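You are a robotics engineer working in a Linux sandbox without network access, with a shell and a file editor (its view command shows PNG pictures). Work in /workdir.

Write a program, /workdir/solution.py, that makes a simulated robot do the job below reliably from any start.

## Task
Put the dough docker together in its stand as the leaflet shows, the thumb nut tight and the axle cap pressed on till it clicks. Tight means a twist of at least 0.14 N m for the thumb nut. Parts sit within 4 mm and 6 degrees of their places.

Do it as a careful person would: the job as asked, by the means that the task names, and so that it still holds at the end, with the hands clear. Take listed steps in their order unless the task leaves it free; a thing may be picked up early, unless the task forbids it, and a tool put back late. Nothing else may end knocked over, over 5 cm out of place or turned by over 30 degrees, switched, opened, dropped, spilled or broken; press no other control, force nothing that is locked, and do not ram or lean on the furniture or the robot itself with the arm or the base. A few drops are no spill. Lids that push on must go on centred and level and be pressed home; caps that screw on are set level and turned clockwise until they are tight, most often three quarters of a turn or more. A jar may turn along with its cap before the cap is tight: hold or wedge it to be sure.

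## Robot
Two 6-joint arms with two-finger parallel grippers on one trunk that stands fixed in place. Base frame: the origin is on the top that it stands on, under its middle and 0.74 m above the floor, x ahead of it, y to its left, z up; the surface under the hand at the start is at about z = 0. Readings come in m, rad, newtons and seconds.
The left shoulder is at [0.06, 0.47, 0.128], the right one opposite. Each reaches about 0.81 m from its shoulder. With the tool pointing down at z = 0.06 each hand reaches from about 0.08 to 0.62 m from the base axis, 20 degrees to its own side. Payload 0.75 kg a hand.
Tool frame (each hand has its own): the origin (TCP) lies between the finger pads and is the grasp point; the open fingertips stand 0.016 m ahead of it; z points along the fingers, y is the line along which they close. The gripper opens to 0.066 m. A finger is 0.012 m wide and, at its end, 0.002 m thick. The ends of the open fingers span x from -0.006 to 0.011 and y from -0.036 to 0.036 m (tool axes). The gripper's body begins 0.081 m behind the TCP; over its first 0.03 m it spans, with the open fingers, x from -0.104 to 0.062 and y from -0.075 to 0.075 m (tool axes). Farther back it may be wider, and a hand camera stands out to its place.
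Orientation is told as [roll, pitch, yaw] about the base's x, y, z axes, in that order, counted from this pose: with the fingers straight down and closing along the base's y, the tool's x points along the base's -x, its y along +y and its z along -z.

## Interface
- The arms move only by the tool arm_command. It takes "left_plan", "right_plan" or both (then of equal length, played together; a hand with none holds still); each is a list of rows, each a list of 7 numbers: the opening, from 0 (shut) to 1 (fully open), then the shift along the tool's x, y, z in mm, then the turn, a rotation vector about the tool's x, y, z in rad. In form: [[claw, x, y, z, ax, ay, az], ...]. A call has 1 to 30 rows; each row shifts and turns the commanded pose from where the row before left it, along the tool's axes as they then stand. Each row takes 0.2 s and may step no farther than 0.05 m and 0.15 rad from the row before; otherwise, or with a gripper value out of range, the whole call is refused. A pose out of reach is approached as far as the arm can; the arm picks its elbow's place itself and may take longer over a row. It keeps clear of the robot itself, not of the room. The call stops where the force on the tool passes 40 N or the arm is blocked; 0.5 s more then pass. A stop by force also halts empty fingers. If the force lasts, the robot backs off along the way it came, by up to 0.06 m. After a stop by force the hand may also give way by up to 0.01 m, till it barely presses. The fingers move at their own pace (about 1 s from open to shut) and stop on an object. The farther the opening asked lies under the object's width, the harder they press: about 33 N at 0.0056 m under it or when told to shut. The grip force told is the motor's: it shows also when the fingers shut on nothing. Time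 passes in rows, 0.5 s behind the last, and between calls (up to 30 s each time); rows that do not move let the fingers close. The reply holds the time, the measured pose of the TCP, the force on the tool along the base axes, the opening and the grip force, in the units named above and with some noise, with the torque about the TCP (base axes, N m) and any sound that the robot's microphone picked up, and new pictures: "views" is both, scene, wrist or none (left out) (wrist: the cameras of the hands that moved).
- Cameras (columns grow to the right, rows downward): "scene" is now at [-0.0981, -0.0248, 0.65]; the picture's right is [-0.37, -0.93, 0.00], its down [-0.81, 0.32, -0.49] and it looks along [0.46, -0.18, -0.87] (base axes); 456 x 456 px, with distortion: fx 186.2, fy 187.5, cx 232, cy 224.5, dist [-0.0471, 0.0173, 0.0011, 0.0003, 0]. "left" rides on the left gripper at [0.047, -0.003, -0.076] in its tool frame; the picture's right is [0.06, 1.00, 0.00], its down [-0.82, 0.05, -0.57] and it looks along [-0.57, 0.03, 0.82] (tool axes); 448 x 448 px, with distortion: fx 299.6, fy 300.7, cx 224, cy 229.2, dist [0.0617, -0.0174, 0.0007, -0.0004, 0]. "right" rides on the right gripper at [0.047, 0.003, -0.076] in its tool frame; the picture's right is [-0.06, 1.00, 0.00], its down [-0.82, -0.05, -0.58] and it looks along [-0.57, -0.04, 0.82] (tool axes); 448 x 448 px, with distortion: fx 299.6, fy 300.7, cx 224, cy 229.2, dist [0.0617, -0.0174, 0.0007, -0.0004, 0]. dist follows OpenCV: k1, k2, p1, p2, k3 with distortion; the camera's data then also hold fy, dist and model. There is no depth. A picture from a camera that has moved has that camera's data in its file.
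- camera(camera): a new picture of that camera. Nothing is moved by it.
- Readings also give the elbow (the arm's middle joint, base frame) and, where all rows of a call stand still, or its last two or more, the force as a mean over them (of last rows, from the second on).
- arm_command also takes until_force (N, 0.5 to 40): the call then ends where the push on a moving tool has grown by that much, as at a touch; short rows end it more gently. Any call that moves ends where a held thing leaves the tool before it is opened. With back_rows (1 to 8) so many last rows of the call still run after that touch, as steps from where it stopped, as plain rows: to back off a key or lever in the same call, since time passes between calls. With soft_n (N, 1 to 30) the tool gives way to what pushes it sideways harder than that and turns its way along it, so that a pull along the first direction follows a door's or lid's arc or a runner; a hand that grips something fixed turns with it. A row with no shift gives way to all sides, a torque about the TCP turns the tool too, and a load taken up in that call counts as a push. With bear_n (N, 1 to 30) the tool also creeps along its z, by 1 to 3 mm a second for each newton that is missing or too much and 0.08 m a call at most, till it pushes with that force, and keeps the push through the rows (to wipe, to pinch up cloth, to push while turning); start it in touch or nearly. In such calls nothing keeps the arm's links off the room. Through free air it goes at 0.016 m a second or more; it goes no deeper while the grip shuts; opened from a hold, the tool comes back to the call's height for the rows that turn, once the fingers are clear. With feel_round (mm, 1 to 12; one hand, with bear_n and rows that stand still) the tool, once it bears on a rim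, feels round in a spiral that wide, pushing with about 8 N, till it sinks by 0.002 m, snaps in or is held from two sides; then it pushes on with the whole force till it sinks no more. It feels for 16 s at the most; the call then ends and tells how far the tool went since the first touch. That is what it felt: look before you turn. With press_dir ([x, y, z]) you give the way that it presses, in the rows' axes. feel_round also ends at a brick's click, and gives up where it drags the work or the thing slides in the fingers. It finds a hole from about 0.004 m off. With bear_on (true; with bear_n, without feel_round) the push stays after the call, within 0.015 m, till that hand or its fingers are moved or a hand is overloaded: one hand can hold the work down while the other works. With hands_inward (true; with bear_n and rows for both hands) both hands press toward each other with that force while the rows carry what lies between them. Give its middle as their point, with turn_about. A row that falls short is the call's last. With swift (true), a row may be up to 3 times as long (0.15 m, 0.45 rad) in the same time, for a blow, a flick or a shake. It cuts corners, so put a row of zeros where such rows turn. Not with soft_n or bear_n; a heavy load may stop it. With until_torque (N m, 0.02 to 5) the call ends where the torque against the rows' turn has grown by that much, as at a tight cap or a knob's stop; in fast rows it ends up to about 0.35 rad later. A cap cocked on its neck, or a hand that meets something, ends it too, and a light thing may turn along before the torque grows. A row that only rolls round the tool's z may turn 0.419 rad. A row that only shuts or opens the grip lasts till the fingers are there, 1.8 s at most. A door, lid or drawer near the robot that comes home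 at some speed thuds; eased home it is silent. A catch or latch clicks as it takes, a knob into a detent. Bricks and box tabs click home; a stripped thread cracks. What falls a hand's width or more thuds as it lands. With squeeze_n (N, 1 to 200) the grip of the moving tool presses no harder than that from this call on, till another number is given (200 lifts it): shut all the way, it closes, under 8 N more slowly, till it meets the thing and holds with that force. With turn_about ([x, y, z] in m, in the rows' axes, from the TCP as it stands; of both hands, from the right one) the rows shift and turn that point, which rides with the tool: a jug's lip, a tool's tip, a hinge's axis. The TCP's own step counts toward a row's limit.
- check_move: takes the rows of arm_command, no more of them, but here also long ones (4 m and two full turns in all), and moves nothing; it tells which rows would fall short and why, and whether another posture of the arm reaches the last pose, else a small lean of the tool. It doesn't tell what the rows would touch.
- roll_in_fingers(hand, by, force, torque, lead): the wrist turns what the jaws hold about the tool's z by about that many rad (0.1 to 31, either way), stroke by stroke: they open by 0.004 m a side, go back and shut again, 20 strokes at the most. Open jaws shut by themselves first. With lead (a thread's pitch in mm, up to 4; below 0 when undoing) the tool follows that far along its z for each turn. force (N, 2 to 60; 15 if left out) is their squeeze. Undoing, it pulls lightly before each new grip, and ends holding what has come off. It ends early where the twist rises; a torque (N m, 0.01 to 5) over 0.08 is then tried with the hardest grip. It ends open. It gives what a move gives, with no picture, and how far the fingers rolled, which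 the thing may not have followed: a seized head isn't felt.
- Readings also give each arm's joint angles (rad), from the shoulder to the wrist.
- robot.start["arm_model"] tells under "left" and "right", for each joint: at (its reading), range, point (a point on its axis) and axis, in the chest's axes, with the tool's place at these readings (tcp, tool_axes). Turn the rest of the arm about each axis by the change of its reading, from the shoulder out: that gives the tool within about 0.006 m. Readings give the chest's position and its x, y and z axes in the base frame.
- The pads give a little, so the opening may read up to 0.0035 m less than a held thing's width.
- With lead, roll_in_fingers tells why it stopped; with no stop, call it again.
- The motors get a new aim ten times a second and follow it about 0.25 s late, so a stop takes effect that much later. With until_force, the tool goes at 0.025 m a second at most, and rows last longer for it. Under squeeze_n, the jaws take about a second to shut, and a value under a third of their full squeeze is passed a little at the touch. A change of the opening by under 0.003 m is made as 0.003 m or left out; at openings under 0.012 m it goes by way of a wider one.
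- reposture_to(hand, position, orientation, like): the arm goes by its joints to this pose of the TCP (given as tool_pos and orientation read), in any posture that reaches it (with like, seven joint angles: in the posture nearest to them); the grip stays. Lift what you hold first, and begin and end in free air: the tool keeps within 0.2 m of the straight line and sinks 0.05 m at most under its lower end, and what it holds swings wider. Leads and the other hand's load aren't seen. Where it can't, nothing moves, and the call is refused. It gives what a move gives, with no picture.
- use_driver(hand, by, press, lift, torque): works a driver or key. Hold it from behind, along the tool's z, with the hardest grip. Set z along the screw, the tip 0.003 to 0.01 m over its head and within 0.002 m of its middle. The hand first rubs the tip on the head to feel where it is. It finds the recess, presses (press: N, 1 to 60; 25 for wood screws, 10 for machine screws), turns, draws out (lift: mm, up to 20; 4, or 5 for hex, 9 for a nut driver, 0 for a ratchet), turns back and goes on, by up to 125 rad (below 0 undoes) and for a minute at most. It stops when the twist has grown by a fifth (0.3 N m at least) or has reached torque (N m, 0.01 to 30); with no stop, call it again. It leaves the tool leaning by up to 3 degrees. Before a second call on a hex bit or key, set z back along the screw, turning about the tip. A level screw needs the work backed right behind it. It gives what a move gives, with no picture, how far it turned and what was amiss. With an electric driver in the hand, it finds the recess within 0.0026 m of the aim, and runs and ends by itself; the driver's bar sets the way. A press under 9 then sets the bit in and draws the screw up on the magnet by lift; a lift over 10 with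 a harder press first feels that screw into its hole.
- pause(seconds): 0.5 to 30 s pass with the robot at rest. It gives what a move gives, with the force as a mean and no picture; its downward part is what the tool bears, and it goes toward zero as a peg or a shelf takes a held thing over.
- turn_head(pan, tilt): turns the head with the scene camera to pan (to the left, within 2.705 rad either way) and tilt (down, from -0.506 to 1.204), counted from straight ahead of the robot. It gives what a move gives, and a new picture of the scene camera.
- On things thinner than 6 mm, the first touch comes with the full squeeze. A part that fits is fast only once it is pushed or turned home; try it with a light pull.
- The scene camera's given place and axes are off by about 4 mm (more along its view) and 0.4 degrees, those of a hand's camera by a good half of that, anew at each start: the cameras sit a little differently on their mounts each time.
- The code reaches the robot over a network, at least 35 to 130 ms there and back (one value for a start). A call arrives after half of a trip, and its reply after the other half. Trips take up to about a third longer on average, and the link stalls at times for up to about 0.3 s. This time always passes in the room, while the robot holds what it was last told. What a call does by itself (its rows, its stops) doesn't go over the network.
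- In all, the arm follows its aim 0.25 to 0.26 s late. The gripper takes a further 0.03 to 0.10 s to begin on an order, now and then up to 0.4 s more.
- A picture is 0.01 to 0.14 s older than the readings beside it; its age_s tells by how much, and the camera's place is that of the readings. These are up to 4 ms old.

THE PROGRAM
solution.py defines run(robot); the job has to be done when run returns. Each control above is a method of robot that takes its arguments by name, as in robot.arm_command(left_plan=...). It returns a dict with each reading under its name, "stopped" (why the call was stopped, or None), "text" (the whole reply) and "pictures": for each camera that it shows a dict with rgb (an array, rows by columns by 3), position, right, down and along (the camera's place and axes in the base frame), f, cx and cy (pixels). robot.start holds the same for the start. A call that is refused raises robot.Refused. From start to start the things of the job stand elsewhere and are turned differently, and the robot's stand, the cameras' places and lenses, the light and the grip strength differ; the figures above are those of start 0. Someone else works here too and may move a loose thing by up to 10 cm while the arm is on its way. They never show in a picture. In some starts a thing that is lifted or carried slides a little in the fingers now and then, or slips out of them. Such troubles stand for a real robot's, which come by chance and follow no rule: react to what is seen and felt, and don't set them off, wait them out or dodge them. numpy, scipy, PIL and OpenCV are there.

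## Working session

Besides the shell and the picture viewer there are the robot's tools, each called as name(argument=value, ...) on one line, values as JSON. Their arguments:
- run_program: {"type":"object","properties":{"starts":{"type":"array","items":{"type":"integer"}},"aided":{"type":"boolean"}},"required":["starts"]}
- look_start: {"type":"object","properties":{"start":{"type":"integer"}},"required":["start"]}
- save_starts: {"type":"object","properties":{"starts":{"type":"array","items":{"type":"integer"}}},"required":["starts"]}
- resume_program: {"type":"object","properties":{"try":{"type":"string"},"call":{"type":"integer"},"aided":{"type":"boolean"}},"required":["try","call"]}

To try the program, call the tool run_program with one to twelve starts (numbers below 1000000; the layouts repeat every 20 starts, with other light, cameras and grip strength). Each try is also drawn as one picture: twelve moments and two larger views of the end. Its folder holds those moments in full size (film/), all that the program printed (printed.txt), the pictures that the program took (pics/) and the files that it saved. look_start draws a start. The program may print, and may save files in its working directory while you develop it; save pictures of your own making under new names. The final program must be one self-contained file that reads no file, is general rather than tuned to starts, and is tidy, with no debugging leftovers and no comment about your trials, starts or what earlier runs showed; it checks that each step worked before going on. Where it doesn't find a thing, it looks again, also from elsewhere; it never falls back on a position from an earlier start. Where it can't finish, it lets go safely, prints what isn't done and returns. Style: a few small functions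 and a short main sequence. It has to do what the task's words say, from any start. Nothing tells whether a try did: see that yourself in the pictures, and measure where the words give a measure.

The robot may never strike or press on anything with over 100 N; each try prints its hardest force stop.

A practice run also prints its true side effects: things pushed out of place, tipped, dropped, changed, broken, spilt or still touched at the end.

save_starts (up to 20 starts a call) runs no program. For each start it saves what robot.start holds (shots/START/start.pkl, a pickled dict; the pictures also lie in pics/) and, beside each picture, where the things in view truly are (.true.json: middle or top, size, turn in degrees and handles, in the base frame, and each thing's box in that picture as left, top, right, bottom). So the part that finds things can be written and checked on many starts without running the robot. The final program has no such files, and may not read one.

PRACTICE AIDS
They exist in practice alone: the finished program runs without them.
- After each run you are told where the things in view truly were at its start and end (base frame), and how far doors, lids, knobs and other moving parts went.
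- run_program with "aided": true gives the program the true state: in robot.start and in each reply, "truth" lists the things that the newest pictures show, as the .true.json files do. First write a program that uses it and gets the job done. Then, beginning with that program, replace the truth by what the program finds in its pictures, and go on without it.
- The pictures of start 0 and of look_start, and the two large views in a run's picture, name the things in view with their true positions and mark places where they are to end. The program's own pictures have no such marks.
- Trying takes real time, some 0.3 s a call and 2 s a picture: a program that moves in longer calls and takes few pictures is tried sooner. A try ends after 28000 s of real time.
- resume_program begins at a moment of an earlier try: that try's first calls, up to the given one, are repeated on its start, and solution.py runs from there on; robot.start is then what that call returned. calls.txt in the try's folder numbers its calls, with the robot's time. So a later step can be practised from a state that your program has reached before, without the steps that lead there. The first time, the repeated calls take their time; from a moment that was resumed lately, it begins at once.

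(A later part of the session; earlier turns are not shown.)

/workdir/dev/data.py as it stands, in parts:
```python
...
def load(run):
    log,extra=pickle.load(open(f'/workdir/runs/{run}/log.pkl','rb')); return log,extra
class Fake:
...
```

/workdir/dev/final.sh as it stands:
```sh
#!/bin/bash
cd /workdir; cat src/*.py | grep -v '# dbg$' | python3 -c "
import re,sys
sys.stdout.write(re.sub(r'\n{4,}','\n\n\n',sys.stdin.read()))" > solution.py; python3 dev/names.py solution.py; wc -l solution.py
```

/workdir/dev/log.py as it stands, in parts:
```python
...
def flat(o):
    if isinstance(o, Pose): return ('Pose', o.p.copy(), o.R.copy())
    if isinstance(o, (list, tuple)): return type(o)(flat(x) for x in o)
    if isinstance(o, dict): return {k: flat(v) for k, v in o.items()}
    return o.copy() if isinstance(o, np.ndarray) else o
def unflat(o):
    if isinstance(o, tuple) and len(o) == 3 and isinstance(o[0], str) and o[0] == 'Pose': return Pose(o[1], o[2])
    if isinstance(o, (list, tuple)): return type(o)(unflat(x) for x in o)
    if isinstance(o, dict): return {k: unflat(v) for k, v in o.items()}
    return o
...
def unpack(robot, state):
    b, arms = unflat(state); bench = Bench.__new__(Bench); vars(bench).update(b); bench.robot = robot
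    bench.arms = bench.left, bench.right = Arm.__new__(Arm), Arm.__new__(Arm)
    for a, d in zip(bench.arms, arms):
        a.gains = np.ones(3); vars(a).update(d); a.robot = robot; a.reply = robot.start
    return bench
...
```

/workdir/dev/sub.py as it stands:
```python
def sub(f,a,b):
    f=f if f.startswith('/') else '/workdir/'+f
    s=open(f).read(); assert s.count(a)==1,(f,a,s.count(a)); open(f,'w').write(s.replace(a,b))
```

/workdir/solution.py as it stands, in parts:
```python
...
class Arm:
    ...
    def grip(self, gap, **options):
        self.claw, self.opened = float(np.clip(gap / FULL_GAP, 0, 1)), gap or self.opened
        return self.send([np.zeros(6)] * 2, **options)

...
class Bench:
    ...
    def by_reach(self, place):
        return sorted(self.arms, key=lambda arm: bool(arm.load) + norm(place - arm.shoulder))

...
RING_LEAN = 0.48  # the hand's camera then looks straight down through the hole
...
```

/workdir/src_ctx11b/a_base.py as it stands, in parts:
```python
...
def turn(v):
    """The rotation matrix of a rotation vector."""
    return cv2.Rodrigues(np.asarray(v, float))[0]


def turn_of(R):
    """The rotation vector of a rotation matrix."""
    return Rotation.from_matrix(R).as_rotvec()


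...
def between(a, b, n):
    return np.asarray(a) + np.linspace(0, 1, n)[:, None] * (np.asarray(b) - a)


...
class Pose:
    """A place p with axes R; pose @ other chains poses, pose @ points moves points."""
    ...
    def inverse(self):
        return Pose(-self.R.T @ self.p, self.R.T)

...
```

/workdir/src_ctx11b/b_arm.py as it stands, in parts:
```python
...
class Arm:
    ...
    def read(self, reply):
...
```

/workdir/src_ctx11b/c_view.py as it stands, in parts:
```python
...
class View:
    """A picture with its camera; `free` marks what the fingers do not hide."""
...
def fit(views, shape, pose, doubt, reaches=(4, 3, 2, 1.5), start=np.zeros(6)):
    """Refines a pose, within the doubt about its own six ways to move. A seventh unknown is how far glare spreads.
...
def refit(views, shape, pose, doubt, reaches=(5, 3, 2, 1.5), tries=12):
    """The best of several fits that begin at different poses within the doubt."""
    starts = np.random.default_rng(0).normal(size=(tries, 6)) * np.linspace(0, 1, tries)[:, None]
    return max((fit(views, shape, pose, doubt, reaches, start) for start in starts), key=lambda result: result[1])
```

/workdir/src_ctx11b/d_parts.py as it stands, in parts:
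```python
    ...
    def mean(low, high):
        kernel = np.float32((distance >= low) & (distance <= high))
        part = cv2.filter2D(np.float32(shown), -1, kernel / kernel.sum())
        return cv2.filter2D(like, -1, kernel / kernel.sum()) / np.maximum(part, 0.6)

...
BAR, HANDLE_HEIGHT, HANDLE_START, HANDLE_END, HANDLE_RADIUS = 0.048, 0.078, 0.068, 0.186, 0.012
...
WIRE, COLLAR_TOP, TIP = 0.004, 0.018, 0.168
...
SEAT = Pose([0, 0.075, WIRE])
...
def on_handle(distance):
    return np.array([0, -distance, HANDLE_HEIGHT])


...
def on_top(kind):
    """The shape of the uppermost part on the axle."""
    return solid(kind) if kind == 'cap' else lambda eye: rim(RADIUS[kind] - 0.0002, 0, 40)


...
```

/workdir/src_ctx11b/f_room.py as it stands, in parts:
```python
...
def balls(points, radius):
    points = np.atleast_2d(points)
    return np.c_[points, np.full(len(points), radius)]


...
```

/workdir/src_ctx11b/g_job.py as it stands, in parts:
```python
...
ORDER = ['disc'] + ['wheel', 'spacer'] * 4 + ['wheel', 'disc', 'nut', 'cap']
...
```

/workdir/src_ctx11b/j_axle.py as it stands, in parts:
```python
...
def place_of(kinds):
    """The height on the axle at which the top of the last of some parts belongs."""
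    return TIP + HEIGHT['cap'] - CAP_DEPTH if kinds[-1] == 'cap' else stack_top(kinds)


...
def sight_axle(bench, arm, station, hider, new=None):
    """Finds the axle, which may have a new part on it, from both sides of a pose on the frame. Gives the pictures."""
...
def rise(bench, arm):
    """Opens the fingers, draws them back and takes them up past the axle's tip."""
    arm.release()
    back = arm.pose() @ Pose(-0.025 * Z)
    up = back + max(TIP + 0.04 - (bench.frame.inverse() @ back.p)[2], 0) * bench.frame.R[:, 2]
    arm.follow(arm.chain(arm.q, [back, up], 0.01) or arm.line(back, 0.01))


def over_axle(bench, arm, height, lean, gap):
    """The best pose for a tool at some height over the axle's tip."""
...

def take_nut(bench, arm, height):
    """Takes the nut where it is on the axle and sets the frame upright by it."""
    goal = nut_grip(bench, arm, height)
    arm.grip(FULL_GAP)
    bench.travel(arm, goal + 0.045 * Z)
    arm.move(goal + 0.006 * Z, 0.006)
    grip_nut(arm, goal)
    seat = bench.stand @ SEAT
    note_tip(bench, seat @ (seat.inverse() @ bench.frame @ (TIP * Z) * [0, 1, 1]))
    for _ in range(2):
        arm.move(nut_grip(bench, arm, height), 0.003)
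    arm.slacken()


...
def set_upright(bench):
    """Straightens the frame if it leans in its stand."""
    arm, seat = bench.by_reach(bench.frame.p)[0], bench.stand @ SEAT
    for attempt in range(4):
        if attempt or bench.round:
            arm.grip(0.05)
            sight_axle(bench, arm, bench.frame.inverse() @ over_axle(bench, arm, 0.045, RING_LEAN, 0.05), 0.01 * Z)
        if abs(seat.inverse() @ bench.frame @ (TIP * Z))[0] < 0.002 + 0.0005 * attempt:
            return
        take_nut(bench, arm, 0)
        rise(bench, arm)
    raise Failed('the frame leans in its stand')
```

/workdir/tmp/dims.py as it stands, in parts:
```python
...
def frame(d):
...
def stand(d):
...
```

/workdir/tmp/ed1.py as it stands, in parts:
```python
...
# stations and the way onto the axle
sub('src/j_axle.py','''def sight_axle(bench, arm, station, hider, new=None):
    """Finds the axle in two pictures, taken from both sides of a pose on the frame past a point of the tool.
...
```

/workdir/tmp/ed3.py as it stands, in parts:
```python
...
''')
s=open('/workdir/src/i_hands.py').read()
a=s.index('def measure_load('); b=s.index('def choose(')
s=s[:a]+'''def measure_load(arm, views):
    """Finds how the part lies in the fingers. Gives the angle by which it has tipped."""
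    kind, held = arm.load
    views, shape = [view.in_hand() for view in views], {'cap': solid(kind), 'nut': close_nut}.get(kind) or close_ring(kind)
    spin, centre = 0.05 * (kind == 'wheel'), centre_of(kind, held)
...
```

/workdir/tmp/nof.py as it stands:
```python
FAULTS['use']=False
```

```bash
cd /workdir && cat > tmp/lean.py <<'E'
import sys; sys.path.insert(0,'/workdir/dev')
from data import *
exec(open('/workdir/dev/log.py').read().split('class Spy')[1].join(['class Spy','']))
import os
rows=[]
for d in sorted(glob.glob('runs/0[34]*/log.pkl')):
    run=d.split('/')[1]
    if run[:3] in('049',): continue
    log,(marks,_)=load(run)
    if 'set_upright' not in marks: continue
    i,st=marks['set_upright']; b,arms=unflat(st)
    T={}
    for n,k,r in log[:i+1]:
        for t in r.get('truth',[]): T[t['name']]=t
    if not rows: print(T['docker stand'],T['axle cap'])
    s=T['docker stand']; cap=np.array(T['axle cap']['centre'])
    yaw=np.radians(s.get('turn',s.get('turn_deg',-90))+90)
    ts=Pose(np.r_[s['centre'][:2],.024],turn(yaw*Z))
    true=(ts@SEAT).inverse()@cap
    seat=b['stand']@SEAT; tip=b['frame']@(TIP*Z); meas=seat.inverse()@tip
    s0=unflat(marks['frame'][1])[0]['stand']
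    n=i-marks['ring13'][0]
    rows.append(np.r_[true[:2],meas[:2],(tip-cap)[:2],(seat.p-(ts@SEAT).p)[:2]]*1000)
    print(run,'true',rows[-1][:2].round(1),'meas',rows[-1][2:4].round(1),'tip err',rows[-1][4:6].round(1),'seat err',rows[-1][6:].round(1),'yaw %.1f %.1f'%(np.degrees(yaw),np.degrees(turn_of(seat.R)[2])),'calls',n,flush=True)
R=np.array(rows); print(R.mean(0),R.std(0)); print((R[:,0]-R[:,2]).mean(),(R[:,0]-R[:,2]).std())
E
timeout 560 python3 tmp/lean.py
```

```text
{'name': 'docker stand', 'centre': [0.22, -0.13, 0.064], 'size': [0.236, 0.072, 0.104], 'yaw': -90.0, 'tilt': 0, 'foot_top_z': [0.012, 0.116]} {'name': 'axle cap', 'centre': [0.22, -0.054, 0.195], 'size': [0.018, 0.018, 0.017], 'yaw': -154.0, 'tilt': 0, 'foot_top_z': [0.186, 0.203]}
030_start120 true [0. 1.] meas [0.5 2.7] tip err [6.4 2.9] seat err [5.9 1.1] yaw 0.0 0.5 calls 21
030_start123 true [0. 0.] meas [0.  0.4] tip err [ 4.5 -2.5] seat err [ 4.5 -2.9] yaw 0.0 -0.5 calls 0
030_start126 true [3. 1.] meas [ 2.7 -0.4] tip err [ 2.4 -2.3] seat err [ 2.7 -0.8] yaw 0.0 -0.2 calls 0
030_start128 true [ 1. -1.] meas [-0.5  0.9] tip err [-2.2  1. ] seat err [-0.8 -0.9] yaw 0.0 -0.2 calls 0
030_start129 true [1. 1.] meas [0.5 1.3] tip err [ 2.  -0.3] seat err [ 2.6 -0.6] yaw 0.0 0.0 calls 23
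030_start130 true [-2.  0.] meas [0.  0.9] tip err [ 8.3 -1. ] seat err [ 6.3 -1.9] yaw 0.0 -0.4 calls 22
030_start132 true [0. 0.] meas [ 0.5 -0.4] tip err [-4.3  1.8] seat err [-4.8  2.3] yaw 0.0 0.5 calls 0
030_start134 true [-3.  1.] meas [-1.3  1.8] tip err [2.1 0.6] seat err [ 0.4 -0.2] yaw 0.0 0.4 calls 0
030_start136 true [ 0. -1.] meas [1.4 0.9] tip err [6.5 0. ] seat err [ 5.1 -1.9] yaw 0.0 0.1 calls 21
030_start139 true [ 1. -1.] meas [-0.9 -1.3] tip err [ 5.6 -0.9] seat err [ 7.5 -0.6] yaw 0.0 -0.2 calls 0
031_start141 true [ 1. -1.] meas [ 1.8 -0.4] tip err [7.1 1.7] seat err [6.3 1.2] yaw 0.0 0.1 calls 0
031_start143 true [0. 1.] meas [ 0.9 -0.4] tip err [ 5.4 -3.3] seat err [ 4.5 -1.8] yaw 0.0 -0.3 calls 21
031_start146 true [ 2. -1.] meas [ 1.8 -2.2] tip err [ 2.6 -2.4] seat err [ 2.8 -1.2] yaw 0.0 -0.2 calls 0
031_start147 true [ 0. -1.] meas [0.  0.4] tip err [ 1.3 -1.2] seat err [ 1.3 -2.6] yaw 0.0 -0.3 calls 0
031_start149 true [0. 0.] meas [0.5 1.4] tip err [2.7 0.7] seat err [ 2.3 -0.7] yaw 0.0 0.1 calls 22
031_start153 true [3. 0.] meas [1.3 0.9] tip err [ 1.8 -0.2] seat err [ 3.4 -1.1] yaw 0.0 -0.4 calls 0
043_start1019 true [ 2. -1.] meas [0.5 0.9] tip err [ 6.1 -0.2] seat err [ 7.6 -2.1] yaw 0.0 -0.1 calls 0
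043_start1029 true [-1. -1.] meas [-0.5  0. ] tip err [ 2.6 -0.3] seat err [ 2.  -1.3] yaw 0.0 0.1 calls 23
043_start1034 true [-1.  1.] meas [0.5 1.4] tip err [2.8 0.6] seat err [1.3 0.2] yaw 0.0 0.2 calls 0
043_start1070 true [-2.  0.] meas [0. 0.] tip err [ 8.1 -1.9] seat err [ 6.1 -1.9] yaw 0.0 -0.7 calls 21
043_start1073 true [ 2. -1.] meas [0.5 0. ] tip err [1.3 0.1] seat err [ 2.9 -0.9] yaw 0.0 -0.3 calls 0
043_start1108 true [ 1. -1.] meas [0.4 0.4] tip err [-1.6  1.1] seat err [-1.1 -0.3] yaw 0.0 -0.2 calls 0
043_start1111 true [ 0. -1.] meas [ 1.4 -0.9] tip err [-3.1 -0.5] seat err [-4.4 -0.6] yaw 0.0 0.1 calls 0
043_start1148 true [ 1. -1.] meas [ 0.  -0.4] tip err [-2.5  0.4] seat err [-1.5 -0.2] yaw 0.0 -0.2 calls 0
043_start1196 true [-1.  0.] meas [-0.9  0.9] tip err [ 4.6 -0.4] seat err [ 4.5 -1.3] yaw 0.0 0.2 calls 0
043_start160 true [2. 0.] meas [1.8 0.9] tip err [5.3 3.1] seat err [5.5 2.2] yaw 0.0 0.4 calls 21
044_start1029 true [0. 0.] meas [-0.   1.4] tip err [ 2.7 -0.6] seat err [ 2.7 -1.9] yaw 0.0 -0.0 calls 23
044_start1073 true [0. 0.] meas [-1.4  0.9] tip err [ 1.8 -0. ] seat err [ 3.2 -0.9] yaw 0.0 -0.3 calls 0
044_start1111 true [1. 0.] meas [ 1.8 -1.3] tip err [-3.3 -0.8] seat err [-4.1  0.6] yaw 0.0 0.2 calls 22
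044_start1148 true [ 1. -1.] meas [-0.5  0.4] tip err [-2.5  1.6] seat err [-1.1  0.1] yaw 0.0 -0.2 calls 0
044_start1196 true [-2. -1.] meas [-1.3 -0.4] tip err [5.5 0.1] seat err [ 4.9 -0.5] yaw 0.0 0.1 calls 0
044_start160 true [1. 0.] meas [0.5 0.9] tip err [5.1 3.1] seat err [5.6 2.2] yaw 0.0 0.4 calls 0
046_start1001 true [0. 0.] meas [0.4 0.4] tip err [7.4 1.7] seat err [6.9 1.3] yaw 0.0 0.2 calls 0
046_start1003 true [1. 0.] meas [ 0.9 -0.4] tip err [ 4.6 -2.4] seat err [ 4.7 -2. ] yaw 0.0 -0.3 calls 0
046_start1005 true [2. 1.] meas [0.9 1.3] tip err [ 2.2 -0.2] seat err [ 3.3 -0.5] yaw 0.0 -0.1 calls 0
046_start1012 true [ 1. -1.] meas [ 0.9 -0.9] tip err [-4.5  2.4] seat err [-4.4  2.3] yaw 0.0 0.5 calls 0
046_start1016 true [-1. -1.] meas [-0.  -0.4] tip err [ 6.  -1.6] seat err [ 5.  -2.1] yaw 0.0 0.1 calls 0
046_start175 true [ 1. -1.] meas [0.9 0.4] tip err [1.6 3.1] seat err [1.8 1.7] yaw 0.0 0.6 calls 0
047_start1003 true [-1.  0.] meas [ 0.5 -1.4] tip err [ 5.9 -3.4] seat err [ 4.5 -2.1] yaw 0.0 -0.5 calls 0
047_start1012 true [0. 1.] meas [1.4 0. ] tip err [-3.   1.1] seat err [-4.4  2.1] yaw 0.0 0.4 calls 21
047_start1016 true [-1.  0.] meas [-0.5  0.4] tip err [ 5.4 -1.2] seat err [ 4.9 -1.6] yaw 0.0 0.1 calls 0
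047_start1027 true [ 2. -1.] meas [ 1.8 -0.9] tip err [ 0.8 -0.9] seat err [ 1. -1.] yaw 0.0 -0.4 calls 0
047_start1038 true [ 1. -1.] meas [-0.   1.3] tip err [-5.1  1.3] seat err [-4.1 -1. ] yaw 0.0 0.0 calls 22
[ 0.3721 -0.2558  0.4395  0.2616  2.4733  0.0003  2.4072 -0.5174] [1.3299 0.75   0.9232 0.9861 3.6975 1.6679 3.534  1.4164]
-0.0674418604651205 1.041682657169496
```

```bash
cd /workdir && cat > tmp/lean2.py <<'E'
import sys; sys.path.insert(0,'/workdir/dev')
from data import *
exec(open('/workdir/dev/log.py').read().split('class Spy')[1].join(['class Spy','']))
rows=[]; keep={}
for d in sorted(glob.glob('runs/0[34]*/log.pkl')):
    run=d.split('/')[1]
    if run[:3] in('049',): continue
    log,(marks,_)=load(run)
    if 'set_upright' not in marks: continue
    i,st=marks['set_upright']
    f=Fake(log); b=unpack(f,st)
    T={}
    for n,k,r in log[:i+1]:
        for t in r.get('truth',[]): T[t['name']]=t
    s=T['docker stand']; cap=np.array(T['axle cap']['centre'])
    ts=Pose(np.r_[s['centre'][:2],.024],turn(np.radians(s['yaw']+90)*Z))
    true=(ts@SEAT).inverse()@cap
    idx=[j for j in range(i+1) if log[j][2].get('pictures') and j][-2:]
    views=[]
    for j in idx:
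        r=log[j][2]; h=list(r['pictures'])[0]; a=getattr(b,h); a.read(r); views.append(View(r['pictures'][h],a))
    tip=b.frame@(TIP*Z); meas=(b.stand@SEAT).inverse()@tip
    st2,share,_=fit(views, stand_shape, b.stand, [0.002, 0.002, 0.0005, 0, 0, 0.01], (4, 3, 2, 1.5))
    m2=(st2@SEAT).inverse()@tip
    capfit,cs,_=fit(views,on_top('cap'),b.frame@Pose(place_of(ORDER)*Z),[0.001,0.001,0.002,0,0,0],(3,2,1.5))
    m3=(st2@SEAT).inverse()@capfit.p; m4=(b.stand@SEAT).inverse()@capfit.p
    rows.append(np.r_[true[0],meas[0],m2[0],m3[0],m4[0]]*1000); keep[run]=(flat((b.stand,b.frame)),true)
    print(run,h,rows[-1].round(1),'share %.2f %.2f'%(share,cs),flush=True)
R=np.array(rows); E=R[:,1:]-R[:,:1]; print(E.mean(0),E.std(0),np.abs(E).max(0))
E
timeout 560 python3 tmp/lean2.py
```

```text
030_start120 right [ 0.   0.5  0.3 -0.2 -0. ] share 0.58 0.76
030_start123 right [0.  0.  0.3 0.5 0.2] share 0.65 0.70
030_start126 right [3.  2.7 2.9 3.5 3.3] share 0.64 0.69
030_start128 right [ 1.  -0.5 -0.2  0.  -0.2] share 0.53 0.74
030_start129 right [1.  0.5 0.7 0.4 0.1] share 0.62 0.64
030_start130 right [-2.   0.   0.   0.2  0.2] share 0.56 0.65
030_start132 right [0.  0.5 0.6 0.8 0.7] share 0.56 0.68
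030_start134 right [-3.  -1.3 -1.6 -2.  -1.8] share 0.61 0.62
030_start136 right [0.  1.4 0.8 0.5 1. ] share 0.65 0.70
030_start139 right [ 1.  -0.9 -1.2 -1.  -0.7] share 0.56 0.80
031_start141 right [1.  1.8 0.9 1.2 2. ] share 0.59 0.84
031_start143 right [0.  0.9 0.2 0.5 1.2] share 0.62 0.74
031_start146 right [2.  1.8 2.  2.5 2.3] share 0.59 0.84
031_start147 right [0.  0.  0.5 0.8 0.3] share 0.56 0.79
031_start149 right [0.  0.5 0.4 0.4 0.5] share 0.60 0.64
031_start153 right [3.  1.3 1.7 1.8 1.5] share 0.59 0.60
043_start1019 right [2.  0.5 0.5 0.5 0.5] share 0.50 0.71
043_start1029 right [-1.  -0.5 -0.7 -0.9 -0.7] share 0.62 0.55
043_start1034 right [-1.   0.5 -0.   0.3  0.7] share 0.59 0.59
043_start1070 right [-2.   0.  -0.4 -0.2  0.1] share 0.57 0.68
043_start1073 right [2.  0.5 0.1 0.5 0.9] share 0.55 0.70
043_start1108 right [ 1.   0.4 -0.3 -0.7  0.1] share 0.64 0.60
043_start1111 right [0.  1.4 1.2 1.4 1.5] share 0.62 0.71
043_start1148 right [ 1.   0.  -0.5 -0.5 -0. ] share 0.64 0.55
043_start1196 right [-1.  -0.9 -1.4 -1.3 -0.8] share 0.60 0.88
043_start160 right [2.  1.8 1.7 1.2 1.3] share 0.61 0.71
044_start1029 right [ 0.  -0.   0.  -0.3 -0.3] share 0.63 0.59
044_start1073 right [ 0.  -1.4 -1.3 -1.1 -1.2] share 0.49 0.75
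044_start1111 right [1.  1.8 2.3 2.2 1.7] share 0.58 0.65
044_start1148 right [ 1.  -0.5 -0.7 -0.8 -0.5] share 0.68 0.59
044_start1196 right [-2.  -1.3 -0.9 -0.9 -1.4] share 0.58 0.79
044_start160 right [ 1.   0.5 -0.   0.   0.5] share 0.56 0.84
046_start1001 right [0.  0.4 0.5 0.5 0.4] share 0.61 0.66
046_start1003 right [1.  0.9 0.9 1.1 1. ] share 0.64 0.76
046_start1005 right [2.  0.9 0.8 0.7 0.8] share 0.59 0.69
046_start1012 right [1.  0.9 1.1 1.  0.8] share 0.61 0.69
046_start1016 right [-1.  -0.  -1.1 -0.8  0.4] share 0.61 0.82
046_start175 right [1.  0.9 1.  1.  1. ] share 0.56 0.71
047_start1003 right [-1.   0.5 -0.2 -0.3  0.4] share 0.60 0.71
047_start1012 right [0.  1.4 1.2 1.  1.2] share 0.62 0.74
047_start1016 right [-1.  -0.5 -0.8 -0.6 -0.3] share 0.54 0.80
047_start1027 right [2.  1.8 1.8 2.  2. ] share 0.66 0.78
047_start1038 right [ 1.  -0.  -0.1 -0.6 -0.5] share 0.64 0.65
[ 0.0674 -0.0774 -0.0415  0.1029] [1.0417 1.0129 1.0324 1.058 ] [2.     2.152  2.2358 2.2194]
```

```bash
cd /workdir && python3 - <<'E'
import sys; sys.path.insert(0,'dev')
from sub import sub
sub('src/j_axle.py','< 0.002 + 0.0005 * attempt:','< 0.001 + 0.0005 * attempt:')
E
cat > tmp/up3.py <<'E'

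BREAK = True
_set_upright = set_upright
def set_upright(bench):
    arm = bench.by_reach(bench.frame.p)[0]
    for _ in range(3):
        print('STRAIGHTEN'); take_nut(bench, arm, 0); rise(bench, arm); arm.grip(0.05)
        sight_axle(bench, arm, bench.frame.inverse() @ over_axle(bench, arm, 0.045, RING_LEAN, 0.05), 0.01 * Z)
    _set_upright(bench)
E
dev/mk.sh dev/log.py dev/full.py tmp/nof.py tmp/up3.py; awk 'length>150' final_v4.py
```

```text
2020 solution.py
    return np.vstack([balls(frame @ wire, WIRE), balls(frame @ between(on_handle(HANDLE_START + 0.01), on_handle(HANDLE_END - 0.01), 10), HANDLE_RADIUS)])
    far = max((refit(views, shape, guess, [0.0015] * 3 + [0.06, 0.06, spin], (8, 4, 2, 1.5, 1), 6) for guess in guesses), key=lambda result: result[1])
```

run_program(starts=[198,199,204,212,207], aided=true)

```text
start 198: the program ran to its end; ended at 1763 s after 989 calls; force stops 0; side effects: none; picture: runs/051_start198/film.png
truly, at the start (base frame, m): docker frame middle [0.319, -0.054, 0.024], turned -90.0 degrees; end disc middle [0.26, -0.25, 0.025], turned -90.0 degrees; pin wheel middle [0.145, 0.212, 0.026], turned -90.0 degrees; spacer middle [0.135, -0.255, 0.025], turned -90.0 degrees; pin wheel middle [0.145, 0.122, 0.026], turned -90.0 degrees; spacer middle [0.135, -0.318, 0.025], turned -90.0 degrees; pin wheel middle [0.235, 0.212, 0.026], turned -90.0 degrees; spacer middle [0.195, -0.255, 0.025], turned -90.0 degrees; pin wheel middle [0.235, 0.122, 0.026], turned -90.0 degrees; spacer middle [0.195, -0.318, 0.025], turned -90.0 degrees; pin wheel middle [0.315, 0.167, 0.026], turned -90.0 degrees; end disc middle [0.26, -0.322, 0.025], turned -90.0 degrees; thumb nut middle [0.406, -0.268, 0.019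], turned 18.0 degrees; axle cap middle [0.372, -0.317, 0.021], turned 124.0 degrees
truly, at the end (base frame, m): docker frame middle [0.171, -0.093, 0.11], turned -90.0 degrees; pin wheel middle [0.172, -0.004, 0.105], turned -40.0 degrees; pin wheel middle [0.172, -0.004, 0.062], turned -37.0 degrees; pin wheel middle [0.173, -0.004, 0.149], turned -2.0 degrees; pin wheel middle [0.172, -0.004, 0.084], turned 106.0 degrees; pin wheel middle [0.172, -0.004, 0.127], turned -2.0 degrees; end disc middle [0.173, -0.004, 0.16], turned -164.0 degrees; thumb nut middle [0.172, -0.004, 0.174], turned 105.0 degrees; axle cap middle [0.173, -0.004, 0.195], turned 125.0 degrees; docker stand middle [0.17, -0.079, 0.064], turned -90.0 degrees; docker drying board middle [0.255, -0.05, 0.014], turned -90.0 degrees
 -0.2  0.4] share 0.78 colour 1.00 under 0.56
mark ring13 851 t=1562
STRAIGHTEN
  tip [0.4 1.8 0. ] 0.75
STRAIGHTEN
  tip [-0.   1.3  0. ] 0.75
STRAIGHTEN
  tip [-0.   1.3  0. ] 0.77
mark set_upright 917 t=1689
ALL DONE
BREAKAWAY -0.27:-0.06 -0.29:-0.14 -0.30:-0.20 -0.32:-0.25 -0.34:-0.29 -0.36:-0.25 -0.38:-0.24 -0.40:-0.24 -0.42:-0.24 -0.44:-0.22 -0.46:-0.21 -0.48:-0.19 -0.51:-0.18 -0.52:-0.20
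                                                                                                                                                                                                                                                                                                                                                                                                                                                                                                                                                                                                                                                                                                                                                                                                                                                                                                                                                                                                                                                                                                                                                                                                                                                                                                                                                                                                                                                                                                                                                                                                                                                                                                                                                                                                                                                                                                                                                                                                                                                                                                                                                                                    .

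start 199: the program ran to its end; ended at 1862 s after 1003 calls; force stops 0; side effects: none; picture: runs/051_start199/film.png
truly, at the start (base frame, m): docker frame middle [0.319, -0.054, 0.024], turned -90.0 degrees; end disc middle [0.26, -0.25, 0.025], turned -90.0 degrees; pin wheel middle [0.145, 0.212, 0.026], turned -90.0 degrees; spacer middle [0.135, -0.255, 0.025], turned -90.0 degrees; pin wheel middle [0.145, 0.122, 0.026], turned -90.0 degrees; spacer middle [0.135, -0.318, 0.025], turned -90.0 degrees; pin wheel middle [0.235, 0.212, 0.026], turned -90.0 degrees; spacer middle [0.195, -0.255, 0.025], turned -90.0 degrees; pin wheel middle [0.235, 0.122, 0.026], turned -90.0 degrees; spacer middle [0.195, -0.318, 0.025], turned -90.0 degrees; pin wheel middle [0.315, 0.167, 0.026], turned -90.0 degrees; end disc middle [0.26, -0.322, 0.025], turned -90.0 degrees; thumb nut middle [0.398, -0.26, 0.019], turned 25.0 degrees; axle cap middle [0.209, -0.357, 0.021], turned -119.0 degrees
truly, at the end (base frame, m): docker frame middle [0.171, -0.093, 0.11], turned -90.0 degrees; pin wheel middle [0.172, -0.003, 0.105], turned -35.0 degrees; pin wheel middle [0.171, -0.003, 0.062], turned -34.0 degrees; pin wheel middle [0.172, -0.003, 0.149], turned 1.0 degrees; pin wheel middle [0.171, -0.003, 0.084], turned -145.0 degrees; pin wheel middle [0.172, -0.003, 0.127], turned 0.0 degrees; end disc middle [0.172, -0.003, 0.16], turned -162.0 degrees; thumb nut middle [0.172, -0.004, 0.174], turned 69.0 degrees; axle cap middle [0.172, -0.004, 0.195], turned -82.0 degrees; docker stand middle [0.17, -0.08, 0.064], turned -90.0 degrees; docker drying board middle [0.255, -0.05, 0.014], turned -90.0 degrees
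STRAIGHTEN
  tip [2.7 1.4 0. ] 0.77
STRAIGHTEN
  tip [1.8 2.7 0. ] 0.71
STRAIGHTEN
  tip [1.8 2.3 0. ] 0.71
  tip [2.7 2.3 0. ] 0.71
  tip [2.7 2.7 0. ] 0.71
  tip [2.2 2.3 0. ] 0.74
mark set_upright 931 t=1788
ALL DONE
BREAKAWAY -0.33:-0.01 -0.35:-0.04 -0.36:-0.21 -0.38:-0.17 -0.40:-0.14 -0.43:-0.10 -0.44:-0.14 -0.46:-0.07 -0.48:-0.04 -0.51:-0.04 -0.52:-0.15 -0.54:-0.21 -0.55:-0.27 -0.57:-0.28
                                                                                                                                                                                                                                                                                                                                                                                                                                                                                                                                                                                                                                                                                                                                                                                                                                                                                                                                                                                                                                                                                                                                                                                                                                                                                                                                                                                                                                                                                                                                                                                                                                                                                                                                                                                                                                                                                                                                                                                                                                                                                  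                                                                                                  .

start 204: the program ran to its end; ended at 1713 s after 907 calls; force stops 0; side effects: none; picture: runs/051_start204/film.png
truly, at the start (base frame, m): docker frame middle [0.369, -0.104, 0.024], turned -90.0 degrees; end disc middle [0.31, -0.3, 0.025], turned -90.0 degrees; pin wheel middle [0.195, 0.162, 0.026], turned -90.0 degrees; spacer middle [0.185, -0.305, 0.025], turned -90.0 degrees; pin wheel middle [0.195, 0.072, 0.026], turned -90.0 degrees; spacer middle [0.185, -0.368, 0.025], turned -90.0 degrees; pin wheel middle [0.285, 0.162, 0.026], turned -90.0 degrees; spacer middle [0.245, -0.305, 0.025], turned -90.0 degrees; pin wheel middle [0.285, 0.072, 0.026], turned -90.0 degrees; spacer middle [0.245, -0.368, 0.025], turned -90.0 degrees; pin wheel middle [0.365, 0.117, 0.026], turned -90.0 degrees; end disc middle [0.31, -0.372, 0.025], turned -90.0 degrees; thumb nut middle [0.451, -0.277, 0.019], turned -152.0 degrees; axle cap middle [0.44, -0.375, 0.021], turned 41.0 degrees; docker stand middle [0.22, -0.13, 0.064], turned -90.0 degrees; docker drying board middle [0.305, -0.1, 0.014], turned -90.0 degrees
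truly, at the end (base frame, m): docker frame middle [0.221, -0.145, 0.11], turned -90.0 degrees; pin wheel middle [0.22, -0.056, 0.105], turned 0.0 degrees; pin wheel middle [0.22, -0.055, 0.062], turned -177.0 degrees; pin wheel middle [0.221, -0.056, 0.149], turned 1.0 degrees; pin wheel middle [0.221, -0.056, 0.084], turned -141.0 degrees; pin wheel middle [0.221, -0.056, 0.127], turned -108.0 degrees; end disc middle [0.222, -0.056, 0.16], turned -165.0 degrees; thumb nut middle [0.221, -0.056, 0.174], turned -110.0 degrees; axle cap middle [0.221, -0.056, 0.195], turned 80.0 degrees; docker stand middle [0.22, -0.13, 0.064], turned -90.0 degrees; docker drying board middle [0.305, -0.1, 0.014], turned -90.0 degrees
 -0.2  0.1] share 0.78 colour 1.00 under 0.59
mark ring13 772 t=1530
STRAIGHTEN
  tip [-0.4 -0.   0. ] 0.82
STRAIGHTEN
  tip [0.9 0.5 0. ] 0.79
STRAIGHTEN
  tip [-0.4 -0.9  0. ] 0.78
mark set_upright 835 t=1641
ALL DONE
BREAKAWAY -0.34:-0.06 -0.36:-0.15 -0.38:-0.19 -0.39:-0.28 -0.41:-0.28 -0.43:-0.26 -0.46:-0.26 -0.47:-0.24 -0.50:-0.23 -0.52:-0.22 -0.54:-0.22 -0.56:-0.21 -0.58:-0.20 -0.60:-0.17
                                                                                                                                                                                                                                                                                                                                                                                                                                                                                                                                                                                                                                                                                                                                                                                                                                                                                                                                                                                                                                                                                                                                                                                                                                                                                                                     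                                                                                                                                                                                                                                                                                                                                                                                                                                                                                                                                                                                                                                                                                                                                                                                                                                                               .

start 212: the program ran to its end; ended at 1717 s after 885 calls; force stops 0; side effects: none; picture: runs/051_start212/film.png
truly, at the start (base frame, m): docker frame middle [0.369, -0.054, 0.024], turned -90.0 degrees; end disc middle [0.31, -0.25, 0.025], turned -90.0 degrees; pin wheel middle [0.195, 0.212, 0.026], turned -90.0 degrees; spacer middle [0.185, -0.255, 0.025], turned -90.0 degrees; pin wheel middle [0.195, 0.122, 0.026], turned -90.0 degrees; spacer middle [0.185, -0.318, 0.025], turned -90.0 degrees; pin wheel middle [0.285, 0.212, 0.026], turned -90.0 degrees; spacer middle [0.245, -0.255, 0.025], turned -90.0 degrees; pin wheel middle [0.285, 0.122, 0.026], turned -90.0 degrees; spacer middle [0.245, -0.318, 0.025], turned -90.0 degrees; pin wheel middle [0.365, 0.167, 0.026], turned -90.0 degrees; end disc middle [0.31, -0.322, 0.025], turned -90.0 degrees; thumb nut middle [0.369, -0.22, 0.019], turned -144.0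 degrees; axle cap middle [0.416, -0.327, 0.021], turned 45.0 degrees; docker stand middle [0.22, -0.08, 0.064], turned -90.0 degrees; docker drying board middle [0.305, -0.05, 0.014], turned -90.0 degrees
truly, at the end (base frame, m): docker frame middle [0.221, -0.094, 0.11], turned -90.0 degrees; pin wheel middle [0.22, -0.005, 0.105], turned -1.0 degrees; pin wheel middle [0.22, -0.005, 0.062], turned -36.0 degrees; pin wheel middle [0.22, -0.005, 0.149], turned 108.0 degrees; pin wheel middle [0.22, -0.005, 0.084], turned -142.0 degrees; pin wheel middle [0.22, -0.005, 0.127], turned 0.0 degrees; end disc middle [0.22, -0.005, 0.16], turned -161.0 degrees; thumb nut middle [0.221, -0.005, 0.174], turned 94.0 degrees; axle cap middle [0.221, -0.005, 0.195], turned 9.0 degrees; docker stand middle [0.22, -0.08, 0.064], turned -90.0 degrees; docker drying board middle [0.305, -0.05, 0.014], turned -90.0 degrees
.5  0.9] share 0.74 colour 1.00 under 0.60
mark ring13 750 t=1524
STRAIGHTEN
  tip [ 0.5 -3.1  0. ] 0.76
STRAIGHTEN
  tip [ 0.9 -2.7  0. ] 0.78
STRAIGHTEN
  tip [ 0.9 -3.1  0. ] 0.75
mark set_upright 813 t=1640
ALL DONE
BREAKAWAY -0.37:-0.04 -0.38:-0.27 -0.40:-0.27 -0.42:-0.25 -0.44:-0.23 -0.46:-0.22 -0.48:-0.21 -0.50:-0.21 -0.53:-0.18 -0.54:-0.15 -0.57:-0.17 -0.58:-0.17 -0.61:-0.14 -0.63:-0.11
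                                                                                                                                                                                                                                                                                                                                                                                                                                                                                                                                                                                                                                                                                                                                                                                                                                                                                                                                                                                                                                                                                                                                                                                                                                                                                                                                                                                                                                                                                                                                                                                                                                                                                                                                                                                                                                                                                                                                                                                                                                                                                                                                                                                    .

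start 207: the program ran to its end; ended at 2046 s after 1036 calls; force stops 0; side effects: none; picture: runs/051_start207/film.png
truly, at the start (base frame, m): docker frame middle [0.319, -0.054, 0.024], turned -90.0 degrees; end disc middle [0.26, -0.25, 0.025], turned -90.0 degrees; pin wheel middle [0.145, 0.212, 0.026], turned -90.0 degrees; spacer middle [0.135, -0.255, 0.025], turned -90.0 degrees; pin wheel middle [0.145, 0.122, 0.026], turned -90.0 degrees; spacer middle [0.135, -0.318, 0.025], turned -90.0 degrees; pin wheel middle [0.235, 0.212, 0.026], turned -90.0 degrees; spacer middle [0.195, -0.255, 0.025], turned -90.0 degrees; pin wheel middle [0.235, 0.122, 0.026], turned -90.0 degrees; spacer middle [0.195, -0.318, 0.025], turned -90.0 degrees; pin wheel middle [0.315, 0.167, 0.026], turned -90.0 degrees; end disc middle [0.26, -0.322, 0.025], turned -90.0 degrees; thumb nut middle [0.406, -0.195, 0.019], turned -39.0 degrees; axle cap middle [0.373, -0.338, 0.021], turned -21.0 degrees; docker stand middle [0.17, -0.08, 0.064], turned -90.0 degrees; docker drying board middle [0.255, -0.05, 0.014], turned -90.0 degrees
truly, at the end (base frame, m): docker frame middle [0.17, -0.095, 0.11], turned -89.0 degrees; pin wheel middle [0.169, -0.005, 0.105], turned 107.0 degrees; pin wheel middle [0.169, -0.005, 0.062], turned 109.0 degrees; pin wheel middle [0.169, -0.005, 0.149], turned -1.0 degrees; pin wheel middle [0.169, -0.005, 0.084], turned 109.0 degrees; pin wheel middle [0.169, -0.005, 0.127], turned -73.0 degrees; end disc middle [0.169, -0.005, 0.16], turned -162.0 degrees; thumb nut middle [0.169, -0.006, 0.174], turned -54.0 degrees; axle cap middle [0.169, -0.006, 0.195], turned 17.0 degrees; docker stand middle [0.17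, -0.08, 0.064], turned -90.0 degrees; docker drying board middle [0.255, -0.05, 0.014], turned -90.0 degrees
0.1  1. ] share 0.75 colour 1.00 under 0.61
mark ring13 898 t=1838
STRAIGHTEN
  tip [-0.5 -0.9  0. ] 0.8
STRAIGHTEN
  tip [-0.5 -1.3  0. ] 0.78
STRAIGHTEN
  tip [ 0.4 -1.4  0. ] 0.78
mark set_upright 964 t=1967
ALL DONE
BREAKAWAY -0.24:-0.15 -0.25:-0.27 -0.27:-0.27 -0.30:-0.25 -0.31:-0.27 -0.34:-0.24 -0.36:-0.21 -0.37:-0.20 -0.40:-0.18 -0.41:-0.20 -0.44:-0.17 -0.46:-0.15 -0.48:-0.15 -0.50:-0.13
                                                                                                                                                                                                                                                                                                                                                                                                                                                                                                                                                                                                                                                                                                                                                                                                                                                                                                                                                                                                                                                                                                                                                                                                                                                                                                                                                                                                                                                                                                                                                                                                                                                                                                                                                                                                                                                                                                                                                                    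                                                                                                                                                                                                                .
```

```bash
cd /workdir; sed -i "s#runs/0\[34\]\*/log.pkl#runs/051*/log.pkl#" tmp/lean.py tmp/lean2.py; python3 tmp/lean.py | tail -7; python3 tmp/lean2.py; grep -E "^stand|^seated|^survey" runs/051_start198/printed.txt | cut -c1-150; sed -n 1,80p src/e_calib.py
```

```text
051_start198 true [1. 1.] meas [0.  1.4] tip err [-4.8  0.4] seat err [-3.8  0. ] yaw 0.0 0.1 calls 66
051_start199 true [3. 1.] meas [2.3 2.3] tip err [ 6.6 -0.2] seat err [ 7.3 -1.5] yaw 0.0 0.2 calls 137
051_start204 true [ 0. -1.] meas [-0.4 -0.9] tip err [-0.3 -0.3] seat err [ 0.2 -0.4] yaw 0.0 0.1 calls 63
051_start207 true [ 0. -1.] meas [ 0.5 -1.3] tip err [ 1.1 -0.5] seat err [ 0.6 -0.1] yaw 0.0 -0.3 calls 66
051_start212 true [ 1. -1.] meas [ 0.9 -3.1] tip err [-4.1  0.3] seat err [-4.   2.4] yaw 0.0 0.3 calls 63
[ 1.     -0.2     0.63   -0.36   -0.3106 -0.0728  0.059   0.0854] [1.0954 0.9798 0.9266 1.9387 4.0946 0.3387 4.1151 1.2792]
0.36999999999998157 0.5085272854036392
051_start198 right [ 1.   0.  -0.1 -0.2 -0.1] share 0.59 0.69
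051_start199 right [3.  2.3 2.3 2.3 2.2] share 0.61 0.56
051_start204 right [ 0.  -0.4 -0.4 -0.3 -0.4] share 0.58 0.75
051_start207 right [ 0.   0.5  0.1 -0.1  0.2] share 0.64 0.68
051_start212 right [1.  0.9 1.7 1.6 0.8] share 0.66 0.79
[-0.37   -0.2533 -0.3415 -0.4577] [0.5085 0.6313 0.5984 0.4521] [1.     1.0717 1.1763 1.1042]
survey 0.12 12 18
stand [166.4 -80.2  23.8] [0.  0.  0.1] [166.5 -79.9  23.5] [0.  0.  0.1] share 0.96 2
stand [166.5 -79.9  23.5] [0.  0.  0.1] [166.9 -80.   23.5] [0.  0.  0.2] share 0.72 2
stand [166.9 -80.   23.5] [0.  0.  0.2] [166.4 -79.8  23.3] [0.  0.  0.1] share 0.78 2
seated [-0.2 -1.4  0.5] [ 0.1 -0.1 -0. ]
stand [166.4 -79.8  23.3] [0.  0.  0.1] [166.3 -80.   23.3] [0.  0.  0.1] share 0.65 2

# ---------------------------------------------------------------- calibration

ERROR_SIZE = np.r_[0.015, 0.01, 0.01, 0.05, 0.05, 0.05, 0.006, 0.004, 0.002, [0.001] * 3, [0.004] * 3]


def find_camera(arm, view):
    """Finds how the camera sits on the gripper, from the outline of the open fingers."""
    def fingers(eye):
        rows = []
        for side in (1, -1):
            corners = finger_corners(view.gap, side)[::-side]
            rows += [edge(0.9 * a + 0.1 * b, 0.1 * a + 0.9 * b, 12 if norm(a - b) < 0.02 else 32, -DARKER)
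                     for a, b in zip(corners, corners[1:])]
        return np.vstack(rows)

    bare = View(view.picture)
    bare.camera = arm.mount
    shifts = np.vstack([grid(0.008, 0.0007) + z * Z for z in np.arange(-0.006, 0.007, 0.002)])
    pose, share, _ = fit([bare], fingers, search([bare], fingers, Pose(), shifts), [0.003] * 3 + [0.004] * 3, (5, 3, 2, 1.5))
    if share > 0.6:
        arm.mount = pose.inverse() @ arm.mount
    return share > 0.6


class Survey:
    """The rings on their pegs serve as marks from which the errors of both arms are worked out."""

    def __init__(self, arms):
        self.arms, self.kinds, self.marks, self.sights = arms, [], np.zeros((0, 3)), []

    def match(self, kind, place, within):
        gaps = np.where(np.array(self.kinds, str) == kind, norm((self.marks - place)[:, :2]), 1)
        return int(np.argmin(gaps)) if np.any(gaps < within) else None

    def add(self, view, board):
        seen = []
        for kind in ('wheel', 'disc', 'spacer'):
            top, eye = PEG_SEAT + HEIGHT[kind], view.camera.p
            for place in rings_in(view, kind, top, board.p, 0.34):
                place = eye + (place - eye) * (top - eye[2]) / (place[2] - eye[2])
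                if norm(place - eye) < 0.42 and on_board(board, place, 0.02):
                    seen.append((kind, place))
        shifts = [0 * Z] + [mark - place for _, place in seen for mark in self.marks if norm(mark - place) < 0.045]
        shift = max(shifts, key=lambda s: sum(self.match(k, p + s, 0.015) is not None for k, p in seen) - 20 * norm(s))
        marks = []
        for kind, place in seen:
            if self.match(kind, place + shift, 0.025) is None:
                self.kinds.append(kind)
                self.marks = np.vstack([self.marks, place + shift])
            marks.append(self.match(kind, place + shift, 0.025))
        if seen:
            self.sights.append((view, marks, view.project(np.array([place for _, place in seen]))))
            self.adjust()

    def adjust(self, rounds=5):
        tops, cameras = PEG_SEAT + np.array([HEIGHT[kind] for kind in self.kinds]), {}

        def camera(view, error):
            key = id(view), error.tobytes()
            if key not in cameras:
                cameras[key] = view.arm.pose(view.q, error * ERROR_SIZE) @ view.arm.mount
            return cameras[key]

        def misfit(x):
            errors, marks = dict(zip(self.arms, x[:30].reshape(2, 15))), x[30:].reshape(-1, 3) / 100
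            off = [view.project(marks[which], camera(view, errors[view.arm])) - pixels for view, which, pixels in self.sights]
            off = np.r_[np.concatenate(off).ravel() / 0.3, (marks[:, 2] - tops) / 0.0003]
            return np.r_[x[:30], off / (1 + (off / 3) ** 2) ** 0.25]

        start = np.concatenate([arm.error / ERROR_SIZE for arm in self.arms] + [self.marks.ravel() * 100])
        result = least_squares(misfit, start, max_nfev=rounds)
        self.marks, self.spread = result.x[30:].reshape(-1, 3) / 100, 0.3 * np.median(np.abs(result.fun[30:]))
        for arm, error in zip(self.arms, result.x[:30].reshape(2, 15)):
            arm.error = error * ERROR_SIZE


BOARD_SIZE = np.array([0.32, 0.62])
BOARD_COLOUR, TABLE_COLOUR = np.array([74, 102, 137]), np.array([132, 133, 130])
```

```bash
cd /workdir && python3 - <<'E'
import sys; sys.path.insert(0,'dev')
from sub import sub
sub('src/j_axle.py','''def take_nut(bench, arm, height):
    """Takes the nut where it is on the axle and sets the frame upright by it."""''','''def take_nut(bench, arm, height, lean=0.0):
    """Takes the nut where it is on the axle and sets the frame upright by it, or its tip that far to the side."""''')
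sub('src/j_axle.py','''(TIP * Z) * [0, 1, 1]))''','''(TIP * Z) * [0, 1, 1] + lean * X))''')
sub('src/j_axle.py','''    """Straightens the frame if it leans in its stand."""
    arm, seat = bench.by_reach(bench.frame.p)[0], bench.stand @ SEAT
''','''    """Straightens the frame if it leans in its stand. Each further attempt allows for what the last one left."""
    arm, aim = bench.by_reach(bench.frame.p)[0], 0.0
''')
sub('src/j_axle.py','''        if abs(seat.inverse() @ bench.frame @ (TIP * Z))[0] < 0.001 + 0.0005 * attempt:
            return
        take_nut(bench, arm, 0)
''','''        lean = ((bench.stand @ SEAT).inverse() @ bench.frame @ (TIP * Z))[0]
        if abs(lean) < 0.001 + 0.0005 * attempt:
            return
        aim = np.clip(aim - 0.7 * lean, -0.003, 0.003) if attempt else 0.0
        take_nut(bench, arm, 0, aim)
''')
sub('src/f_room.py','''    return np.vstack([balls(frame @ wire, WIRE), balls(frame @ between(on_handle(HANDLE_START + 0.01), on_handle(HANDLE_END - 0.01), 10), HANDLE_RADIUS)])''','''    handle = between(on_handle(HANDLE_START + 0.01), on_handle(HANDLE_END - 0.01), 10)
    return np.vstack([balls(frame @ wire, WIRE), balls(frame @ handle, HANDLE_RADIUS)])''')
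sub('src/i_hands.py','''    far = max((refit(views, shape, guess, [0.0015] * 3 + [0.06, 0.06, spin], (8, 4, 2, 1.5, 1), 6) for guess in guesses), key=lambda result: result[1])''','''    fits = [refit(views, shape, guess, [0.0015] * 3 + [0.06, 0.06, spin], (8, 4, 2, 1.5, 1), 6) for guess in guesses]
    far = max(fits, key=lambda result: result[1])''')
E
tail -16 src/j_axle.py; cat dev/state.py; grep "mark ring13" runs/051_start199/printed.txt; python3 dev/state.py 051_start199 ring13
cat > tmp/up4.py <<'E'

BREAK = True
E
dev/mk.sh dev/log.py tmp/state.py dev/full.py tmp/nof.py tmp/up4.py
```

```text
def set_upright(bench):
    """Straightens the frame if it leans in its stand. Each further attempt allows for what the last one left."""
    arm, aim = bench.by_reach(bench.frame.p)[0], 0.0
    for attempt in range(4):
        if attempt or bench.round:
            arm.grip(0.05)
            sight_axle(bench, arm, bench.frame.inverse() @ over_axle(bench, arm, 0.045, RING_LEAN, 0.05), 0.01 * Z)
        lean = ((bench.stand @ SEAT).inverse() @ bench.frame @ (TIP * Z))[0]
        if abs(lean) < 0.001 + 0.0005 * attempt:
            return
        aim = np.clip(aim - 0.7 * lean, -0.003, 0.003) if attempt else 0.0
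        take_nut(bench, arm, 0, aim)
        rise(bench, arm)
    raise Failed('the frame leans in its stand')
# state.py run mark -> tmp/state.py ; prints the call number
import sys,pickle,base64
log,(marks,_)=pickle.load(open(f'/workdir/runs/{sys.argv[1]}/log.pkl','rb'))
n,st=marks[sys.argv[2]]
open('/workdir/tmp/state.py','w').write('STATE = %r\n'%base64.b64encode(pickle.dumps(st)).decode())
total=sum(1 for l in open(f'/workdir/runs/{sys.argv[1]}/calls.txt') if l.strip()[:1].isdigit())
print('call',n,'of',len(log)-1,'calls.txt has',total)
mark ring13 794 t=1532
call 794 of 1003 calls.txt has 1003
2018 solution.py
```

resume_program(try="051_start199", call=794, aided=true)

```text
start 199: the program ran to its end; ended at 1687 s after 116 calls; force stops 0; side effects: none; picture: runs/052_start199/film.png
truly, at the start (base frame, m): docker frame middle [0.319, -0.054, 0.024], turned -90.0 degrees; end disc middle [0.26, -0.25, 0.025], turned -90.0 degrees; pin wheel middle [0.145, 0.212, 0.026], turned -90.0 degrees; spacer middle [0.135, -0.255, 0.025], turned -90.0 degrees; pin wheel middle [0.145, 0.122, 0.026], turned -90.0 degrees; spacer middle [0.135, -0.318, 0.025], turned -90.0 degrees; pin wheel middle [0.235, 0.212, 0.026], turned -90.0 degrees; spacer middle [0.195, -0.255, 0.025], turned -90.0 degrees; pin wheel middle [0.235, 0.122, 0.026], turned -90.0 degrees; spacer middle [0.195, -0.318, 0.025], turned -90.0 degrees; pin wheel middle [0.315, 0.167, 0.026], turned -90.0 degrees; end disc middle [0.26, -0.322, 0.025], turned -90.0 degrees; thumb nut middle [0.398, -0.26, 0.019], turned 25.0 degrees; axle cap middle [0.209, -0.357, 0.021], turned -119.0 degrees
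truly, at the end (base frame, m): docker frame middle [0.171, -0.093, 0.11], turned -90.0 degrees; pin wheel middle [0.172, -0.003, 0.105], turned -35.0 degrees; pin wheel middle [0.171, -0.003, 0.062], turned -34.0 degrees; pin wheel middle [0.172, -0.003, 0.149], turned 1.0 degrees; pin wheel middle [0.171, -0.003, 0.084], turned -145.0 degrees; pin wheel middle [0.172, -0.003, 0.127], turned 0.0 degrees; end disc middle [0.172, -0.003, 0.16], turned -162.0 degrees; thumb nut middle [0.172, -0.004, 0.174], turned 69.0 degrees; axle cap middle [0.173, -0.004, 0.195], turned -82.0 degrees; docker stand middle [0.17, -0.08, 0.064], turned -90.0 degrees; docker drying board middle [0.255, -0.05, 0.014], turned -90.0 degrees
  tip [1.8 2.3 0. ] 0.74
  tip [0.9 2.3 0. ] 0.72
mark set_upright 44 t=1614
ALL DONE
BREAKAWAY -0.33:-0.03 -0.34:-0.04 -0.36:-0.22 -0.37:-0.17 -0.40:-0.18 -0.42:-0.14 -0.45:-0.09 -0.47:-0.13 -0.49:-0.04 -0.51:-0.05 -0.52:-0.16 -0.54:-0.17 -0.55:-0.30 -0.57:-0.27
                                                                                                                                                                                                                                                                                                                                                                                                                                                                                                                                                                                                                                                                                                                                                                                                                                                                                                                                                                                                                                                                                                                                                                                                                                                                                                                                                                                                                                                           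                                                                                                                                                                                                                                                                                                                                                                                                                                                                                                                                                                                                                                                                                                                         .
```

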